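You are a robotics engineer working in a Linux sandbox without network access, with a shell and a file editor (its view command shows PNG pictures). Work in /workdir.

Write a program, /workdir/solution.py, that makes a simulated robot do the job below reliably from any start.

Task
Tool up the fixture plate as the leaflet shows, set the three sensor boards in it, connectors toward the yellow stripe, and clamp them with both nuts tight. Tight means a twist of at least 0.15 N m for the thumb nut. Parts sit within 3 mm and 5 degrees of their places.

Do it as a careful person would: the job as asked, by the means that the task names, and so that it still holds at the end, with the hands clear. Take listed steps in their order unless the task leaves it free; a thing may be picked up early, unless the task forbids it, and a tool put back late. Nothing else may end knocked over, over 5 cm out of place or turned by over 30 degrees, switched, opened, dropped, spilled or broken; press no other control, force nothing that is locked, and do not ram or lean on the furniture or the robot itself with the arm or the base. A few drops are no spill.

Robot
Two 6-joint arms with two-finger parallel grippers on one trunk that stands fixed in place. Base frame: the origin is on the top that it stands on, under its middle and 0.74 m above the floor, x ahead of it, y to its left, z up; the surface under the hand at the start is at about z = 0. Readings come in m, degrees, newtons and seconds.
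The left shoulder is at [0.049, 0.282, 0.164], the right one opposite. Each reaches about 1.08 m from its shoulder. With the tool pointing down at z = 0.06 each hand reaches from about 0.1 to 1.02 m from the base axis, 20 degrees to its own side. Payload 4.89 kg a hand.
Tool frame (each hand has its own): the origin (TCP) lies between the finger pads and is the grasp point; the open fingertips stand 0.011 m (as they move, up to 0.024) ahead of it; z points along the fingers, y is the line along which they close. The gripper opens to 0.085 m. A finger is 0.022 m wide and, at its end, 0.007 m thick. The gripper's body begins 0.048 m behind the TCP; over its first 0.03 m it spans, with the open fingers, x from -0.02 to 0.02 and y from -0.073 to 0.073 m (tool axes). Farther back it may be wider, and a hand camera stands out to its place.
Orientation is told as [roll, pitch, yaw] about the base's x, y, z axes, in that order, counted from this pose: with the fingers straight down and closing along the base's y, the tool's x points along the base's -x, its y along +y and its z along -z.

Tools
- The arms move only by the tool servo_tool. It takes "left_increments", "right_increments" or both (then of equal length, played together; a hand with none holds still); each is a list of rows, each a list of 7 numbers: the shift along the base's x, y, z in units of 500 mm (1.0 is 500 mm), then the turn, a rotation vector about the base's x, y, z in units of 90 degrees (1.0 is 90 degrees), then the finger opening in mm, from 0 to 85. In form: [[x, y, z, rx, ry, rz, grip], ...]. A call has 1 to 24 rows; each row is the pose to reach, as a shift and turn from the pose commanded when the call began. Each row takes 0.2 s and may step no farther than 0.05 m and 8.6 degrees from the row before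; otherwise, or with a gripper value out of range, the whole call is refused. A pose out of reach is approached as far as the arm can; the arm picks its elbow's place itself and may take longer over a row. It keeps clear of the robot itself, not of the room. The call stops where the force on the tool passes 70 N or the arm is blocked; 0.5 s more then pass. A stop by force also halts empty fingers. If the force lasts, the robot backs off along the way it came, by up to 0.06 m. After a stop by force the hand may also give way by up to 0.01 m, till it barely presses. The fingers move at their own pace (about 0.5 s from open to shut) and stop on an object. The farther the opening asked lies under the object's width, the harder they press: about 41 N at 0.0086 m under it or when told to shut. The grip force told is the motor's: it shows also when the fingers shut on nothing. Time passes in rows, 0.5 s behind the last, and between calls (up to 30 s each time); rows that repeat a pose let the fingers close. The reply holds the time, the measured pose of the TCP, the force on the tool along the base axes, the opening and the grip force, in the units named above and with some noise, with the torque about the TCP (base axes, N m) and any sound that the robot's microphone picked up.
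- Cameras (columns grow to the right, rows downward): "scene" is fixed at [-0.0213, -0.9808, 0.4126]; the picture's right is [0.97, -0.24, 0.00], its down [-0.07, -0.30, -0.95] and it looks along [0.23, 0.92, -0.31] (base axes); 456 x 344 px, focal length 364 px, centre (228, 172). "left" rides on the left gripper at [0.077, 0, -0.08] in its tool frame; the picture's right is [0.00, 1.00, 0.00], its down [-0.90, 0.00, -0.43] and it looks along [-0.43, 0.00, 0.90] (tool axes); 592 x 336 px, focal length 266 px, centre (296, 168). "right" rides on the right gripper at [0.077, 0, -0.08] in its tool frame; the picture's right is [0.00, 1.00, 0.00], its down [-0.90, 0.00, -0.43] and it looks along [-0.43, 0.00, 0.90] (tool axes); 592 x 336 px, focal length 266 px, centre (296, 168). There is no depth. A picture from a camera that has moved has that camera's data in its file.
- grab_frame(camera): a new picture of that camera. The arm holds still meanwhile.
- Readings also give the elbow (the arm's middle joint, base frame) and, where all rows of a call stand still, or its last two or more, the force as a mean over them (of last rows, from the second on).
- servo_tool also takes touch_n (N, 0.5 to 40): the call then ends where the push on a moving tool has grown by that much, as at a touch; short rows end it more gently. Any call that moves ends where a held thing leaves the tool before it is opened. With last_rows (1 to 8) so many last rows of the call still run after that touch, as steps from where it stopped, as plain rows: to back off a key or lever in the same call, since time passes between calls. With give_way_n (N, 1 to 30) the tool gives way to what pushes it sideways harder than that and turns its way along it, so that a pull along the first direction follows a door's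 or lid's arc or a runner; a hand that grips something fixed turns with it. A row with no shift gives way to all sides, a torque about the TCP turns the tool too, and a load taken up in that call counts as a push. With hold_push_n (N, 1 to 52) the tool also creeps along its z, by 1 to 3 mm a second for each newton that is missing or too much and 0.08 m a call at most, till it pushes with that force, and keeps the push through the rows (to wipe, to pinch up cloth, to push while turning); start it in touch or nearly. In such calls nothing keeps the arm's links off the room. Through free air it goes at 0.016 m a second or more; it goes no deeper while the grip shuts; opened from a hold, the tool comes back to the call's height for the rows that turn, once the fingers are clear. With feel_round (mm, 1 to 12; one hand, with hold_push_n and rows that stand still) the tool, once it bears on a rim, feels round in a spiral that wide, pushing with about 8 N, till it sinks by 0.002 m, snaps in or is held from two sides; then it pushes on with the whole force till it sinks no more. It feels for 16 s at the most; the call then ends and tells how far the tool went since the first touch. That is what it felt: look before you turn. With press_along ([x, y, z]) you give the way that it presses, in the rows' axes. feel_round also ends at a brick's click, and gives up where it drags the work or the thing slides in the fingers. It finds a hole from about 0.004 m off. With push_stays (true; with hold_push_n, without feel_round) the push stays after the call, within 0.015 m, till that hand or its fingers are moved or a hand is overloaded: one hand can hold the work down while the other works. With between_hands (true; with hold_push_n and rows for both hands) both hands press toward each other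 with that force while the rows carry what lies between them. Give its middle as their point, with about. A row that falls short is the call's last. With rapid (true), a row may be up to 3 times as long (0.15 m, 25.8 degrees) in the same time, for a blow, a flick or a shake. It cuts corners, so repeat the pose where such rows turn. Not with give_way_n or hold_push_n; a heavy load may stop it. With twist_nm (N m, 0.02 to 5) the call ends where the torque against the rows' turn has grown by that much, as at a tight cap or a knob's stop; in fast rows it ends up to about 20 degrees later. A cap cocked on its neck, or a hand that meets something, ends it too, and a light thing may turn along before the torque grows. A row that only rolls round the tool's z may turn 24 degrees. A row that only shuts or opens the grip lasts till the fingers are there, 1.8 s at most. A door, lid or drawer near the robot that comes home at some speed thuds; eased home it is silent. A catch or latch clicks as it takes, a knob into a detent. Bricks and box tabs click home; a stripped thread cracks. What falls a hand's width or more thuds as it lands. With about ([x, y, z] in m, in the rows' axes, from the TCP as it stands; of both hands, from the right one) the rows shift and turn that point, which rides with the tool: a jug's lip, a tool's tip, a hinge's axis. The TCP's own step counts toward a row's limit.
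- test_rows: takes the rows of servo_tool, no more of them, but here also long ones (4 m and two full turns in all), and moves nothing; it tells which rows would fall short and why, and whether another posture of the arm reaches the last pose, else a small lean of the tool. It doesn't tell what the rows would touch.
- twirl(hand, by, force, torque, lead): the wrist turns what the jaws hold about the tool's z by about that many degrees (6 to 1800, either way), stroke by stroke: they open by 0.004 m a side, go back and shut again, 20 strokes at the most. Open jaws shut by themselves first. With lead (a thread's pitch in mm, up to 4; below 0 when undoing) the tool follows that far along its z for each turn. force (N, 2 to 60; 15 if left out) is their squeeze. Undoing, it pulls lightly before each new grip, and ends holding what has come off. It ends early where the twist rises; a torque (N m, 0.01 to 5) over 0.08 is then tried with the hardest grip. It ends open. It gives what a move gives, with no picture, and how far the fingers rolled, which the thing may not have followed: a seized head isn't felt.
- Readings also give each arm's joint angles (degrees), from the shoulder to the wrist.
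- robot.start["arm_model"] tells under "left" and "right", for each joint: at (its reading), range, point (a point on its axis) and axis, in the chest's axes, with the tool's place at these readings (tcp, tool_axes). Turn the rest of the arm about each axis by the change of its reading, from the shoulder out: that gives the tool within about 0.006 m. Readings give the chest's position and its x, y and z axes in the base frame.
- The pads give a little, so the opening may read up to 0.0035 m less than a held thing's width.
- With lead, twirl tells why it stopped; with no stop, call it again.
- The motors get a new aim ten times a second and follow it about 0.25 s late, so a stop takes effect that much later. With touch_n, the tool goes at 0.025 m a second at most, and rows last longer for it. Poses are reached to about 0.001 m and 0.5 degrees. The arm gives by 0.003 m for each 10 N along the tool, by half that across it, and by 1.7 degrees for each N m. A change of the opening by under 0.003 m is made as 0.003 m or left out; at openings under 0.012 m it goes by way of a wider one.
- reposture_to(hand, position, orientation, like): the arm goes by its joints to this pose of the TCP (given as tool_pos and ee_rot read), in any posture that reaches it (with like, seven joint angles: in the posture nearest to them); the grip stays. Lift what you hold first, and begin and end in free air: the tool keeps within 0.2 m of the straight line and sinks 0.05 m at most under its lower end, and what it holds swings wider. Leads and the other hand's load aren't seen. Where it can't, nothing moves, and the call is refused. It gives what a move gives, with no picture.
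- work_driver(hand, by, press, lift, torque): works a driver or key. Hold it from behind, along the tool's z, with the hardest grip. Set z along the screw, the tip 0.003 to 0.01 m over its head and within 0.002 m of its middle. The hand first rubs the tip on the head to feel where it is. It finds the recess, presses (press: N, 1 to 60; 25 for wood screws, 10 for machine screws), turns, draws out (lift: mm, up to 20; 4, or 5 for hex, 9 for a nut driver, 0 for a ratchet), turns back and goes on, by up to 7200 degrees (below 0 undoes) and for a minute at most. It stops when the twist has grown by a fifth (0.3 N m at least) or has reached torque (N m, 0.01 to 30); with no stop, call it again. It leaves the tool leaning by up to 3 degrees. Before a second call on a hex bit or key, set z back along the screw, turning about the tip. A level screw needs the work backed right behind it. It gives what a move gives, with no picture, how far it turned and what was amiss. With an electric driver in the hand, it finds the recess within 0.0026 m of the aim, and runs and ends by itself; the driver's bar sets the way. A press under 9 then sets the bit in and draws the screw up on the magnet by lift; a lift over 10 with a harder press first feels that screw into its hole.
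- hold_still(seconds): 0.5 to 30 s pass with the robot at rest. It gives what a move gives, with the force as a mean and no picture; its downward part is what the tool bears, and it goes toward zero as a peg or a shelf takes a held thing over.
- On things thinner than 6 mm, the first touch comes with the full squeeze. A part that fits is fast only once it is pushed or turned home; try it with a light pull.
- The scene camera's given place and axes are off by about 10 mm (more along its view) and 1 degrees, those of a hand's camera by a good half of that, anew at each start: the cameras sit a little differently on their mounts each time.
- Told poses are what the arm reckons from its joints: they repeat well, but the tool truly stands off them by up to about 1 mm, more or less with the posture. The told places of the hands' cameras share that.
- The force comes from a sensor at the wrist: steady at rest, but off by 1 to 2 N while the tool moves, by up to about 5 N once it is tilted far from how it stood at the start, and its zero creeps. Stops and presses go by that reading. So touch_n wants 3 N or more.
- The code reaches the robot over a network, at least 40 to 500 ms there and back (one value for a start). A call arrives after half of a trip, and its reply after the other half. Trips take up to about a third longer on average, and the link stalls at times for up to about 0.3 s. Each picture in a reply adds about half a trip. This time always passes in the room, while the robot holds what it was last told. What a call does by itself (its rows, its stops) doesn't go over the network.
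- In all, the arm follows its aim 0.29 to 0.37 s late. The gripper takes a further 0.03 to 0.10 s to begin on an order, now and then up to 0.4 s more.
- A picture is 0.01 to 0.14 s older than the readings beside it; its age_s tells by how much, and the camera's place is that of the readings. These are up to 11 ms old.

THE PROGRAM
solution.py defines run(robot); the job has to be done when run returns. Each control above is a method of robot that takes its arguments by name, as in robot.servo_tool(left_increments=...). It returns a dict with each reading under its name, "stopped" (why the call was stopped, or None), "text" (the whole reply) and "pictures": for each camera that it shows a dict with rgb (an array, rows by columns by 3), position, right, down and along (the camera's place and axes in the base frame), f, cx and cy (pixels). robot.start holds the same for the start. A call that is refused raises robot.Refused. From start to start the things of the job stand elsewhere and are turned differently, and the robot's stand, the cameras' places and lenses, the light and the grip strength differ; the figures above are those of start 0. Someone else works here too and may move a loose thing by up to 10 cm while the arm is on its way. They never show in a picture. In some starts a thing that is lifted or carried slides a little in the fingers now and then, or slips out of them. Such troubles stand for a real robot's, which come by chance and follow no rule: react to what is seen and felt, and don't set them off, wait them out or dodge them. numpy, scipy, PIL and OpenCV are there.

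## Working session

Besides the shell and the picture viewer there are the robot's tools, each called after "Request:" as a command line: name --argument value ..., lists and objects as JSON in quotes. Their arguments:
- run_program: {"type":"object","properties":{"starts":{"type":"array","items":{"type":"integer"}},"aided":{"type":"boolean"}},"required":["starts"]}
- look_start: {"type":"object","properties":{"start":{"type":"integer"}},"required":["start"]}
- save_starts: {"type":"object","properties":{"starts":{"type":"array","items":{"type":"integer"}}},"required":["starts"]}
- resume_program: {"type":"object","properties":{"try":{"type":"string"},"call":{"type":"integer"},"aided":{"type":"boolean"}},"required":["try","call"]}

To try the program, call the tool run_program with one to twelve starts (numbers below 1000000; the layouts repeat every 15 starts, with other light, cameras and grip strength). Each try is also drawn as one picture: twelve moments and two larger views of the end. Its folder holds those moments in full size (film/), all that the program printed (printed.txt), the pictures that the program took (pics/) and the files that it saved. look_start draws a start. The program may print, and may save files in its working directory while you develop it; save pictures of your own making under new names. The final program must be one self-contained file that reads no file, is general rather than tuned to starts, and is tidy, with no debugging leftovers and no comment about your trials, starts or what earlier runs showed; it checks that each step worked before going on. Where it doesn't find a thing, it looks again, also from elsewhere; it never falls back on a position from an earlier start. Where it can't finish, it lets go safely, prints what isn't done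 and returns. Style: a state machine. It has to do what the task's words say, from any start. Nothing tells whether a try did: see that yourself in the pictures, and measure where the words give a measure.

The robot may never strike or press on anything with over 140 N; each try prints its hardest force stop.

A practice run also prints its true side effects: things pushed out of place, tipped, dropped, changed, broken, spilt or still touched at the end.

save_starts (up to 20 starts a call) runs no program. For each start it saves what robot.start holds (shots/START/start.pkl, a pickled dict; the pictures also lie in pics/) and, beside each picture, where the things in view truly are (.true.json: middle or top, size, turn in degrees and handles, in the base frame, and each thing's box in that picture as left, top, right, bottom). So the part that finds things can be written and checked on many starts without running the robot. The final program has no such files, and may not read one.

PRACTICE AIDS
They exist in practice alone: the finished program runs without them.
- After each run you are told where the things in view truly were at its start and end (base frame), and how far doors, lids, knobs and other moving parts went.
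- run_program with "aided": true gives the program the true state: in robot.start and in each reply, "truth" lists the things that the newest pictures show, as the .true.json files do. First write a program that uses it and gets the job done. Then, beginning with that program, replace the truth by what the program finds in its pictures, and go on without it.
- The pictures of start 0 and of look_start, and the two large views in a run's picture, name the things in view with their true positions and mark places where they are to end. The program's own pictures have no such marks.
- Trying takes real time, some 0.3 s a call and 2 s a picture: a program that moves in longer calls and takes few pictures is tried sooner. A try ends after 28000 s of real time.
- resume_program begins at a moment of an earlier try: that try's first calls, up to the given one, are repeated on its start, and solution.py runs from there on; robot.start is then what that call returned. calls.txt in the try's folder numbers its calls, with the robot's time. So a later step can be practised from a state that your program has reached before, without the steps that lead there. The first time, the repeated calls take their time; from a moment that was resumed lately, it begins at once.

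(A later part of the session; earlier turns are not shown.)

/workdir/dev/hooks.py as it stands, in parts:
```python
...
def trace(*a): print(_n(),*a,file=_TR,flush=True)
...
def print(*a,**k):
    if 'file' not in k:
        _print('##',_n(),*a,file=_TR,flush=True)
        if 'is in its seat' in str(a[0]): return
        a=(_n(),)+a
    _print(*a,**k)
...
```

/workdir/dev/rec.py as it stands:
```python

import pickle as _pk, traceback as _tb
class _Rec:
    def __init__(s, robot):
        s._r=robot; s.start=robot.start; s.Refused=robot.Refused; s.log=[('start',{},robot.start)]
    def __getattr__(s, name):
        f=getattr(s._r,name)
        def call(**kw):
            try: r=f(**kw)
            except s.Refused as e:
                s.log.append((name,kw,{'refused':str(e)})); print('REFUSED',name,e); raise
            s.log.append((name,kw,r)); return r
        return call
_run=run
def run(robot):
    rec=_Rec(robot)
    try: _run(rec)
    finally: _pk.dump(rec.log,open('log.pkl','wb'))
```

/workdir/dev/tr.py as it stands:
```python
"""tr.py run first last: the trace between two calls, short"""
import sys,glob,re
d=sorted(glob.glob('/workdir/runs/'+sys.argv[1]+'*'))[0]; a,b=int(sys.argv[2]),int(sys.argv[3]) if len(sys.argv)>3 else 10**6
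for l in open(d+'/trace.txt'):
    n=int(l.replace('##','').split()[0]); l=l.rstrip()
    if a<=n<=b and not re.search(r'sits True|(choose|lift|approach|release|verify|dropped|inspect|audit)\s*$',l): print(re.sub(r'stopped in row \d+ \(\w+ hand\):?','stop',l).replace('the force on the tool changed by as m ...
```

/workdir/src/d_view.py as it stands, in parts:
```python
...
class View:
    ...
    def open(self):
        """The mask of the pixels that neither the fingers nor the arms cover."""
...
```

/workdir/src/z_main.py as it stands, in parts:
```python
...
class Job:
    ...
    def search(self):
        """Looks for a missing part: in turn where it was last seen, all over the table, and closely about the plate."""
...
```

Request:
run_program --starts '[52,53,54,55,56,66]'

```text
start 52: the program ran to its end; ended at 1510 s after 554 calls; force stops 0; side effects: none; picture: runs/044_start52/film.png
truly, at the start (base frame, m): support pin middle [0.16, -0.329, 0.012], turned -167.0 degrees; stop block middle [0.45, 0.063, 0.011], turned 124.0 degrees; stop block middle [0.138, 0.201, 0.011], turned 78.0 degrees; sensor board middle [0.239, 0.261, 0.023], turned 33.0 degrees; support pin middle [0.11, -0.209, 0.012], turned -151.0 degrees; stop block middle [0.35, 0.159, 0.011], turned -131.0 degrees; stop block middle [0.435, 0.274, 0.011], turned -2.0 degrees; sensor board middle [0.356, 0.339, 0.006], turned 91.0 degrees; stop block middle [0.416, 0.404, 0.011], turned -45.0 degrees; stop block middle [0.458, 0.202, 0.011], turned 117.0 degrees; sensor board middle [0.166, 0.041, 0.006], turned 29.0 degrees; hold-down bar middle [0.404, -0.265, 0.008], turned 2.0 degrees; spacer sleeve middle [0.355, -0.462, 0.01], turned 96.0 degrees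; spacer sleeve middle [0.324, -0.325, 0.01], turned -9.0 degrees; thumb nut middle [0.398, -0.394, 0.01], turned 90.0 degrees; thumb nut middle [0.493, -0.34, 0.01], turned 115.0 degrees
truly, at the end (base frame, m): stop block middle [0.352, -0.122, 0.053], turned 90.0 degrees; stop block middle [0.258, -0.122, 0.053], turned -90.0 degrees; stop block middle [0.352, 0.042, 0.053], turned 90.0 degrees; stop block middle [0.352, -0.04, 0.053], turned 90.0 degrees; sensor board middle [0.304, -0.122, 0.062], turned -90.0 degrees; hold-down bar middle [0.305, -0.04, 0.066], turned 90.0 degrees; spacer sleeve middle [0.305, -0.177, 0.052], turned -9.0 degrees; thumb nut middle [0.305, -0.177, 0.083], turned 102.0 degrees
111 A pin was not gripped.
130 examine pin(159.6 -329.7 0.0|y-121.4 t0.0)
146 pin (241.0 -499.1 0.0|y0.0 t0.0) left w14 o24 lean30 c26+9 -> ASIDE (160.0 -100.0 0.0|y90.0 t0.0)
155 A pin is set down to be taken again.
175 examine pin(160.0 -100.3 0.1|y-140.4 t0.0)
333 board (165.6 39.7 -0.8|y120.1 t4.3) right w32 o42 lean4 c13+2 -> ASIDE (140.0 100.0 0.0|y105.0 t0.0)
341 A board is set down to be taken again.
361 examine board(140.0 99.5 -0.3|y105.1 t0.0)
555 The job is done.

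start 53: the program ran to its end; ended at 1991 s after 720 calls; force stops 0; side effects: none; picture: runs/044_start53/film.png
truly, at the start (base frame, m): stop block middle [0.374, 0.16, 0.011], turned -147.0 degrees; stop block middle [0.499, -0.059, 0.011], turned -84.0 degrees; sensor board middle [0.369, 0.371, 0.006], turned -130.0 degrees; stop block middle [0.403, 0.275, 0.011], turned -97.0 degrees; sensor board middle [0.175, 0.015, 0.006], turned 168.0 degrees; stop block middle [0.351, 0.244, 0.011], turned 105.0 degrees; stop block middle [0.438, -0.037, 0.011], turned -72.0 degrees; sensor board middle [0.498, 0.069, 0.006], turned 180.0 degrees; hold-down bar middle [0.467, -0.263, 0.008], turned 83.0 degrees; spacer sleeve middle [0.117, -0.224, 0.01], turned 107.0 degrees; spacer sleeve middle [0.403, -0.502, 0.01], turned -97.0 degrees; thumb nut middle [0.338, -0.396, 0.01], turned -40.0 degrees; leaflet middle [0.634, -0.14, 0.133], turned -90.0 degrees; black antistatic tote middle [0.61, 0.29, 0.028], turned -90.0 degrees; price list book middle [0.61, -0.56, 0.008], turned -84.0 degrees; board rest middle [0.265, 0.18, 0.009], turned -90.0 degrees
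truly, at the end (base frame, m): stop block middle [0.258, -0.058, 0.053], turned -90.0 degrees; stop block middle [0.258, -0.14, 0.053], turned -90.0 degrees; sensor board middle [0.305, -0.058, 0.062], turned -90.0 degrees; stop block middle [0.352, -0.222, 0.053], turned 90.0 degrees; stop block middle [0.352, -0.14, 0.053], turned 90.0 degrees; sensor board middle [0.304, -0.222, 0.062], turned -90.0 degrees; stop block middle [0.352, -0.058, 0.053], turned 90.0 degrees; stop block middle [0.258, -0.222, 0.053], turned -90.0 degrees; sensor board middle [0.304, -0.141, 0.062], turned -90.0 degrees; hold-down bar middle [0.305, -0.141, 0.066], turned 90.0 degrees; thumb nut middle [0.305, -0.277, 0.083], turned 135.0 degrees; thumb nut middle [0.305, -0.003, 0.083], turned -65.0 degrees
90 A pin does not show under the hand.
124 examine pin(316.5 -352.6 6.9|y-129.3 t90.0)
161 pin (316.5 -352.6 6.9|y-129.3 t90.0) left w14 o24 lean0 c21+6 -> ASIDE (154.2 -110.0 7.0|y-120.0 t90.0)
178 A pin is set down to be taken again.
198 examine pin(155.3 -110.8 7.0|y-121.2 t90.0)
198 pin (155.3 -110.8 7.0|y-121.2 t90.0) left w14 o24 lean29 c148+8 -> ASIDE (410.0 60.0 0.0|y30.0 t0.0)
207 A pin is set down to be taken again.
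227 examine pin(410.5 59.2 -0.1|y-138.2 t0.0)
356 board (497.7 68.9 1.0|y-90.2 t1.7) right w11 o20 lean1 c14+1 -> ASIDE (450.0 90.0 0.0|y-90.0 t0.0)
364 A board is set down to be taken again.
385 examine board(450.2 89.6 -0.2|y-90.1 t0.0)
400 board (175.0 15.2 0.8|y-101.5 t1.4) right w11 o20 lean1 c16+1 -> ASIDE (160.0 80.0 0.0|y-90.0 t0.0)
408 A board is set down to be taken again.
427 examine board(160.3 79.7 -0.2|y-90.0 t0.0)
721 The job is done.

start 54: the program ran to its end; ended at 1948 s after 680 calls; force stops 0; side effects: none; picture: runs/044_start54/film.png
truly, at the start (base frame, m): support pin middle [0.393, -0.193, 0.012], turned -169.0 degrees; stop block middle [0.383, 0.625, 0.011], turned 50.0 degrees; stop block middle [0.462, 0.242, 0.011], turned -141.0 degrees; sensor board middle [0.31, 0.405, 0.025], turned 128.0 degrees; support pin middle [0.334, -0.143, 0.012], turned -83.0 degrees; stop block middle [0.415, 0.481, 0.011], turned -179.0 degrees; stop block middle [0.259, 0.654, 0.011], turned 2.0 degrees; sensor board middle [0.176, 0.246, 0.006], turned -89.0 degrees; support pin middle [0.377, -0.141, 0.012], turned -104.0 degrees; stop block middle [0.55, 0.411, 0.011], turned 118.0 degrees; stop block middle [0.443, 0.527, 0.011], turned 174.0 degrees; sensor board middle [0.44, 0.373, 0.006], turned 9.0 degrees; hold-down bar middle [0.457, 0.009, 0.008], turned 83.0 degrees; spacer sleeve middle [0.163, -0.091, 0.01], turned -1.0 degrees; spacer sleeve middle [0.261, -0.057, 0.01], turned 118.0 degrees; thumb nut middle [0.328, -0.063, 0.01], turned -178.0 degrees
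truly, at the end (base frame, m): stop block middle [0.258, 0.16, 0.053], turned -90.0 degrees; stop block middle [0.352, 0.078, 0.053], turned 90.0 degrees; sensor board middle [0.306, 0.16, 0.062], turned -90.0 degrees; stop block middle [0.352, 0.242, 0.053], turned 90.0 degrees; stop block middle [0.258, 0.242, 0.053], turned -90.0 degrees; sensor board middle [0.305, 0.078, 0.062], turned -90.0 degrees; stop block middle [0.352, 0.16, 0.053], turned 90.0 degrees; stop block middle [0.258, 0.078, 0.053], turned -90.0 degrees; sensor board middle [0.305, 0.242, 0.062], turned -90.0 degrees; hold-down bar middle [0.305, 0.16, 0.066], turned 90.0 degrees; thumb nut middle [0.305, 0.297, 0.083], turned 145.0 degrees; thumb nut middle [0.305, 0.023, 0.083], turned 163.0 degrees
124 A pin was not gripped.
143 examine dead end
176 examine pin(297.6 -245.3 7.0|y-150.7 t90.0)
176 pin (297.6 -245.3 7.0|y-150.7 t90.0) left w14 o24 lean44 c53+0 -> ASIDE (340.0 -240.0 0.0|y180.0 t0.0)
185 A pin is set down to be taken again.
206 examine pin(339.9 -239.5 -0.1|y78.2 t0.0)
231 A block slipped out of the fingers.
270 examine block(445.3 234.1 -0.2|y-128.0 t0.0)
416 A board slipped out of the fingers.
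460 examine board(371.9 385.1 -0.1|y160.7 t0.0)
479 board (175.6 246.1 -0.1|y0.7 t0.6) right w32 o42 lean0 c34+6 -> ASIDE (140.0 100.0 0.0|y-75.0 t0.0)
490 A board is set down to be taken again.
509 examine board(139.6 101.3 -0.1|y-74.6 t0.0)
681 The job is done.

start 55: the program ran to its end; ended at 1876 s after 674 calls; force stops 0; side effects: none; picture: runs/044_start55/film.png
truly, at the start (base frame, m): support pin middle [0.46, -0.335, 0.012], turned 97.0 degrees; stop block middle [0.388, 0.302, 0.011], turned -99.0 degrees; stop block middle [0.174, 0.207, 0.011], turned -146.0 degrees; sensor board middle [0.285, 0.419, 0.026], turned 125.0 degrees; stop block middle [0.398, 0.602, 0.011], turned 50.0 degrees; stop block middle [0.469, 0.172, 0.011], turned -87.0 degrees; sensor board middle [0.454, 0.469, 0.006], turned 176.0 degrees; stop block middle [0.384, 0.437, 0.011], turned -129.0 degrees; stop block middle [0.566, 0.272, 0.011], turned -41.0 degrees; sensor board middle [0.19, 0.375, 0.006], turned 172.0 degrees; hold-down bar middle [0.435, -0.042, 0.008], turned 73.0 degrees; spacer sleeve middle [0.36, -0.386, 0.01], turned 14.0 degrees; spacer sleeve middle [0.332, -0.248, 0.01], turned 60.0 degrees; thumb nut middle [0.26, -0.133, 0.01], turned 170.0 degrees; thumb nut middle [0.064, -0.277, 0.01], turned -155.0 degrees; leaflet middle [0.63, -0.019, 0.133], turned -92.0 degrees
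truly, at the end (base frame, m): stop block middle [0.258, 0.06, 0.053], turned -90.0 degrees; stop block middle [0.352, 0.06, 0.053], turned 90.0 degrees; sensor board middle [0.306, 0.142, 0.062], turned -90.0 degrees; stop block middle [0.352, 0.142, 0.053], turned 90.0 degrees; stop block middle [0.258, -0.022, 0.053], turned -90.0 degrees; sensor board middle [0.305, -0.022, 0.062], turned -90.0 degrees; stop block middle [0.352, -0.022, 0.053], turned 90.0 degrees; stop block middle [0.258, 0.142, 0.053], turned -90.0 degrees; sensor board middle [0.306, 0.06, 0.062], turned -90.0 degrees; hold-down bar middle [0.306, 0.06, 0.066], turned -90.0 degrees; thumb nut middle [0.305, -0.077, 0.083], turned 134.0 degrees; thumb nut middle [0.305, 0.197, 0.083], turned -118.0 degrees
277 board (286.9 419.0 18.9|y-143.2 t17.8) right w11 o20 lean13 c32+3 -> ASIDE (380.0 310.0 0.0|y-150.0 t0.0)
288 A board is set down to be taken again.
311 examine board(380.0 310.0 -0.4|y-150.1 t0.0)
328 board (189.4 377.7 -1.2|y-98.3 t0.4) right w11 o20 lean14 c28+4 -> ASIDE (370.0 300.0 0.0|y-120.0 t0.0)
336 A board is set down to be taken again.
359 examine board(370.4 299.9 -0.3|y-119.9 t0.0)
675 The job is done.

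start 56: the program ran to its end; ended at 1760 s after 605 calls; force stops 0; side effects: none; picture: runs/044_start56/film.png
truly, at the start (base frame, m): support pin middle [0.471, -0.417, 0.012], turned 2.0 degrees; stop block middle [0.491, -0.041, 0.011], turned 98.0 degrees; sensor board middle [0.428, 0.007, 0.009], turned -134.0 degrees; stop block middle [0.485, 0.164, 0.011], turned -47.0 degrees; stop block middle [0.402, 0.2, 0.011], turned -179.0 degrees; sensor board middle [0.456, 0.345, 0.006], turned -139.0 degrees; support pin middle [0.183, -0.271, 0.012], turned -10.0 degrees; stop block middle [0.2, 0.363, 0.011], turned 164.0 degrees; stop block middle [0.176, 0.019, 0.011], turned -148.0 degrees; sensor board middle [0.388, 0.134, 0.006], turned -66.0 degrees; hold-down bar middle [0.298, -0.365, 0.008], turned -3.0 degrees; spacer sleeve middle [0.429, -0.292, 0.01], turned -176.0 degrees; spacer sleeve middle [0.499, -0.528, 0.01], turned -98.0 degrees; thumb nut middle [0.534, -0.415, 0.01], turned 117.0 degrees; price list book middle [0.61, -0.56, 0.008], turned -84.0 degrees; leaflet middle [0.634, -0.14, 0.133], turned -92.0 degrees
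truly, at the end (base frame, m): stop block middle [0.258, -0.222, 0.053], turned -90.0 degrees; stop block middle [0.258, -0.058, 0.053], turned -90.0 degrees; sensor board middle [0.304, -0.14, 0.062], turned -90.0 degrees; stop block middle [0.352, -0.14, 0.053], turned 90.0 degrees; stop block middle [0.352, -0.058, 0.053], turned 90.0 degrees; sensor board middle [0.304, -0.222, 0.062], turned -90.0 degrees; stop block middle [0.352, -0.222, 0.053], turned 90.0 degrees; stop block middle [0.258, -0.14, 0.053], turned -90.0 degrees; sensor board middle [0.305, -0.058, 0.062], turned -90.0 degrees; hold-down bar middle [0.305, -0.14, 0.066], turned 90.0 degrees
110 A pin does not show under the hand.
142 examine pin(450.4 -454.6 7.0|y62.7 t90.0)
157 pin (450.4 -454.6 7.0|y62.7 t90.0) right w14 o24 lean44 c50+14 -> ASIDE (490.0 240.0 0.0|y165.0 t0.0)
168 A pin is set down to be taken again.
193 examine pin(489.1 240.9 0.1|y126.8 t0.0)
233 A block slipped out of the fingers.
265 examine block(162.2 128.6 0.5|y117.9 t0.0)
514 nut (142.6 -584.8 -0.1|y-0.0 t0.0) right w25 o35 lean30 c31+9 -> ASIDE (150.0 -100.0 0.0|y-90.0 t0.0)
524 A nut is set down to be taken again.
539 examine nut(150.2 -101.0 -0.1|y43.5 t0.0)
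606 The job is done.

start 66: the program ran to its end; ended at 1495 s after 507 calls; force stops 0; side effects: none; picture: runs/044_start66/film.png
truly, at the start (base frame, m): stop block middle [0.394, 0.206, 0.011], turned 149.0 degrees; stop block middle [0.324, 0.145, 0.011], turned 14.0 degrees; sensor board middle [0.451, 0.33, 0.006], turned -3.0 degrees; stop block middle [0.316, 0.231, 0.011], turned -102.0 degrees; stop block middle [0.467, 0.126, 0.011], turned -44.0 degrees; sensor board middle [0.224, 0.238, 0.024], turned -25.0 degrees; stop block middle [0.369, 0.365, 0.011], turned -119.0 degrees; stop block middle [0.484, 0.0, 0.011], turned -140.0 degrees; sensor board middle [0.433, -0.112, 0.006], turned 143.0 degrees; hold-down bar middle [0.052, -0.208, 0.008], turned 80.0 degrees; thumb nut middle [0.344, -0.43, 0.01], turned 74.0 degrees; thumb nut middle [0.344, -0.523, 0.01], turned 1.0 degrees; leaflet middle [0.637, -0.123, 0.133], turned -91.0 degrees; black antistatic tote middle [0.61, 0.34, 0.028], turned -90.0 degrees; price list book middle [0.61, -0.51, 0.008], turned -84.0 degrees
truly, at the end (base frame, m): stop block middle [0.352, -0.09, 0.053], turned 90.0 degrees; stop block middle [0.352, -0.008, 0.053], turned 90.0 degrees; sensor board middle [0.305, -0.09, 0.062], turned -90.0 degrees; stop block middle [0.258, -0.008, 0.053], turned -90.0 degrees; stop block middle [0.258, -0.09, 0.053], turned -90.0 degrees; sensor board middle [0.305, -0.008, 0.062], turned -90.0 degrees; stop block middle [0.352, -0.172, 0.053], turned 90.0 degrees; stop block middle [0.258, -0.172, 0.053], turned -90.0 degrees; sensor board middle [0.305, -0.172, 0.062], turned -90.0 degrees; hold-down bar middle [0.305, -0.091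, 0.066], turned 90.0 degrees; spacer sleeve middle [0.305, -0.227, 0.052], turned -55.0 degrees; thumb nut middle [0.305, -0.227, 0.083], turned 42.0 degrees; thumb nut middle [0.305, 0.047, 0.083], turned 57.0 degrees
265 board (434.0 -112.5 -0.1|y-127.4 t0.9) right w11 o20 lean29 c38+5 -> ASIDE (450.0 120.0 0.0|y-135.0 t0.0)
274 A board is set down to be taken again.
295 examine board(449.8 120.7 -0.2|y-135.3 t0.0)
330 sleeve (164.1 -459.1 0.0|y0.0 t0.0) right w18 o27 lean45 c80+7 -> ASIDE (160.0 -100.0 -0.5|y90.0 t0.0)
340 A sleeve is set down to be taken again.
355 examine sleeve(160.4 -100.6 -0.4|y90.9 t0.0)
508 The job is done.
```

```bash
cd /workdir; cat > dev/last.py <<'E'
"""last.py RUN: the last picture each try of a run took -> pics/last.png"""
import sys,glob,cv2,numpy as np
ims=[]
for d in sorted(glob.glob('/workdir/runs/%s_*'%sys.argv[1])):
    f=sorted(glob.glob(d+'/pics/*.png'),key=lambda p:int(p.split('/')[-1].split('_')[0]))[-1]
    im=cv2.resize(cv2.imread(f),None,fx=0.7,fy=0.7,interpolation=cv2.INTER_AREA); cv2.putText(im,d.split('start')[-1],(5,20),0,0.7,(0,255,255),2); ims.append(im)
ims+=[0*ims[0]]*(-len(ims)%3)
cv2.imwrite('/workdir/pics/last.png',np.vstack([np.hstack(ims[k:k+3]) for k in range(0,len(ims),3)]))
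E
python3 dev/last.py 044; python3 - <<'E'
import glob,re
for d in sorted(glob.glob('/workdir/runs/044_*')):
    print(d[-2:],[ (l.split()[2],l.split('grip')[1].split()[0],max(map(int,l.split('grip')[1].split()[1:]))) for l in open(d+'/trace.txt') if re.search('twist (True|False)',l)])
E
python3 dev/tr.py 044_start52 100 112 | cut -c1-200;  python3 dev/tr.py 044_start54 112 176 | cut -c1-250; python3 dev/tr.py 044_start56 104 111 | cut -c1-200;python3 dev/tr.py 044_start53 85 91 | cut -c1-200
```

```text
52 [('True', '35.6', 40), ('True', '35.6', 40), ('True', '35.1', 38), ('True', '35.4', 41)]
53 [('True', '24.3', 41), ('True', '24.4', 31), ('True', '24.3', 29), ('True', '24.5', 30)]
54 [('True', '43.3', 40), ('True', '43.5', 40), ('True', '42.9', 40), ('True', '43.0', 45)]
55 [('True', '25.6', 29), ('True', '25.5', 29), ('True', '25.5', 33), ('True', '25.3', 32)]
56 [('True', '43.4', 36), ('True', '43.4', 37), ('True', '43.3', 40), ('True', '43.0', 37)]
66 [('True', '42.5', 34), ('True', '42.3', 38), ('True', '42.0', 39), ('True', '41.7', 41)]
100     lower [0.3 -0.0 0.0|-0.1 -0.1 0.0] [1.1 0.7 0.7] stop
100 insert  gap 14.0 F [1.1 0.7 0.7] stop 
## 103 A pin is in its seat.
103 choose  pin (160.4 -330.6 0.0|y-0.0 t0.0) left w14 o24 lean0 c59+16 -> SEAT (304.8 -40.1 32.0|y-89.7 t0.0)
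108     measure_loose 1 views sup 0.85 n 30 [-0.7 0.8 0.0|-0.0 -0.0 0.0]
111     lower [0.9 -0.6 36.1|0.0 -0.1 -0.3] [ 0.2  0.3 -0.2] left hand out of reach, approa
## 111 A pin was not gripped.
113 carry  gap 14.1 F [ 0.4 -0.5 -0.5]
114     measure_held sup 0.89 n 10 [-0.8 0.0 -0.3|-0.0 0.0 0.0]
114     plate_offset sup 0.88 n 88 [-0.1 -0.6 0.0|0.0 0.0 -0.2]
116     lower [0.1 0.1 0.2|-0.1 0.2 0.3] [-0.4  0.3  0.3] stop
116 insert  gap 14.1 F [-0.4  0.3  0.3] stop 
## 119 A pin is in its seat.
119 choose  pin (393.1 -192.8 -0.0|y-0.0 t0.0) left w14 o24 lean0 c0+31 -> SEAT (305.0 242.0 32.0|y75.1 t0.0)
121     measure_loose 1 views sup 0.96 n 32 [0.3 0.4 0.0|-0.0 0.0 -0.0]
123     lower [-0.0 -0.2 -0.3|0.1 -0.2 0.1] [-0.1  0.  -0.6]
## 124 A pin was not gripped.
126 grasp  gap 24.0 F [-0.1  0.3 -0.8]
143     sightings 5 views
143     measure_loose 5 views sup 0.04 n 5 NONE
143 examine 1.4s dead end
159     sightings 4 views 23/0.57 (297.3 -245.3 7.0|y-150.9 t90.0) | 14/0.45 (615.0 -203.1 12.4|y96.0 t86.6) | 8/0.35 (617.0 -176.5 10.0|y-83.5 t90.4) | 5/0.28 (253.1 -142.6 11.9|y-90.2 t75.2)
159 search 17.3s pin(297.3 -245.3 7.0|y-150.9 t90.0) pin(615.0 -203.1 12.4|y96.0 t86.6) pin(617.0 -176.5 10.0|y-83.5 t90.4)
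176     sightings 5 views 25/0.65 (297.6 -245.3 6.1|y-150.8 t85.1) | 8/0.32 (312.5 -237.0 23.2|y161.8 t180.0) | 7/0.39 (312.1 -236.7 -0.0|y75.6 t0.0) | 6/0.30 (320.1 -251.9 7.6|y-62.6 t86.7)
176     measure_loose 5 views sup 0.00 n 0 NONE
176 examine 6.0s pin(297.6 -245.3 7.0|y-150.7 t90.0)
176 choose  pin (297.6 -245.3 7.0|y-150.7 t90.0) left w14 o24 lean44 c53+0 -> ASIDE (340.0 -240.0 0.0|y180.0 t0.0)
110     measure_loose 1 views sup 0.10 n 3 NONE
## 110 A pin does not show under the hand.
88 calibrate 4.9s
88 take_stock 16.0s block(133.3 123.2 -0.0|y13.0 t0.0) block(350.7 243.8 0.2|y-165.3 t0.0) block(438.4 -36.6 -0.2|y17.9 t0.0) bar(466.8 -263.1 -0.0|y173.3 t0.0) block(402.4 273.9 0.3|y-7.2 t0.0) block
88 choose 1.1s pin (285.1 -390.0 -0.0|y-0.0 t0.0) left w14 o24 lean0 c0+8 -> SEAT (304.7 -222.1 32.0|y60.0 t0.0)
90     measure_loose 1 views sup 0.00 n 0 NONE
## 90 A pin does not show under the hand.
```

View /workdir/pics/last.png

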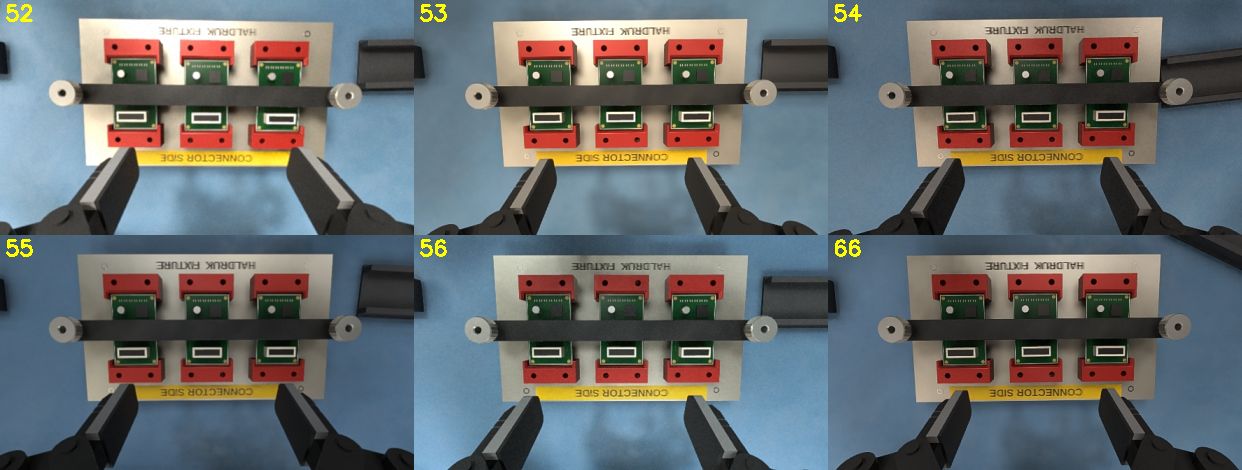

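```bash
cd /workdir && cat dev/build.sh && dev/build.sh final && wc -l solution.py && python3 -m py_compile solution.py && python3 dev/lint.py; grep -n -i -E "open\(|pickle|truth|debug|trace|TODO|start [0-9]|run [0-9]|imwrite|\.save\(" solution.py | head -40; grep -n "print(" solution.py
```

```text
#!/bin/bash
# build.sh [extra dev files...] | build.sh final
cd /workdir
if [ "$1" = final ]; then cat src/[a-z]_*.py > solution.py
else cat src/[a-z]_*.py dev/hooks.py "$@" dev/rec.py > solution.py; fi
python3 -m py_compile solution.py && wc -l solution.py; python3 -m pyflakes solution.py 2>/dev/null | head
2599 solution.py
2599 solution.py
unused local along box 279
unused local shape __init__ 737
unused local others __init__ 737
unused local scale __init__ 737
unused local mount errors 783
unused local place errors 783
unused local free carve 958
unused local count heights 980
unused local points room_for 1059
unused local leans identify 1270
unused local spread_of partner_grips 1465
unused local without things 1520
unused local kind loose 1529
unused local near neighbours 1538
unused local kind open_seats 1544
unused local arms picks 1631
unused local skin meetings 1725
unused local between meetings 1725
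unused local skin take_hold 2155
unused local arms plan 2366
unused local method plan 2366
unused globals []
unused attrs set()
unknown attrs {'width', '__dict__', 'cost', '_replace'}
long lines Counter() 2599
565:    def open(self):
1011:def footprint(things, margin):
1491:        self.explained |= (footprint(self.things(), 0.005)
1492:                           | footprint([(part.shape, part.frame) for part in propped], 0.016))
1540:        near = footprint([(part.shape, part.frame) for part in parts], 0.035)
1621:        loose = Relief(np.where(footprint([(PLATE, world.plate)], 0.003), np.float32(0), self.relief.heights))
1867:        on_plate, found = footprint([(PLATE, self.world.plate)], 0.0), []
2111:        print(reason)
2239:        print(f"A {part.kind} is in its seat.")
2304:            print(f"A {kind} was not found.")
2313:            area = footprint([(PLATE, world.plate)], 0.08)
2467:            print(f"A {part.kind} stopped {height / MM:.1f} mm above its seat.")
2595:        print(f"Not done: {listed}." if undone else "The job is done.")
```

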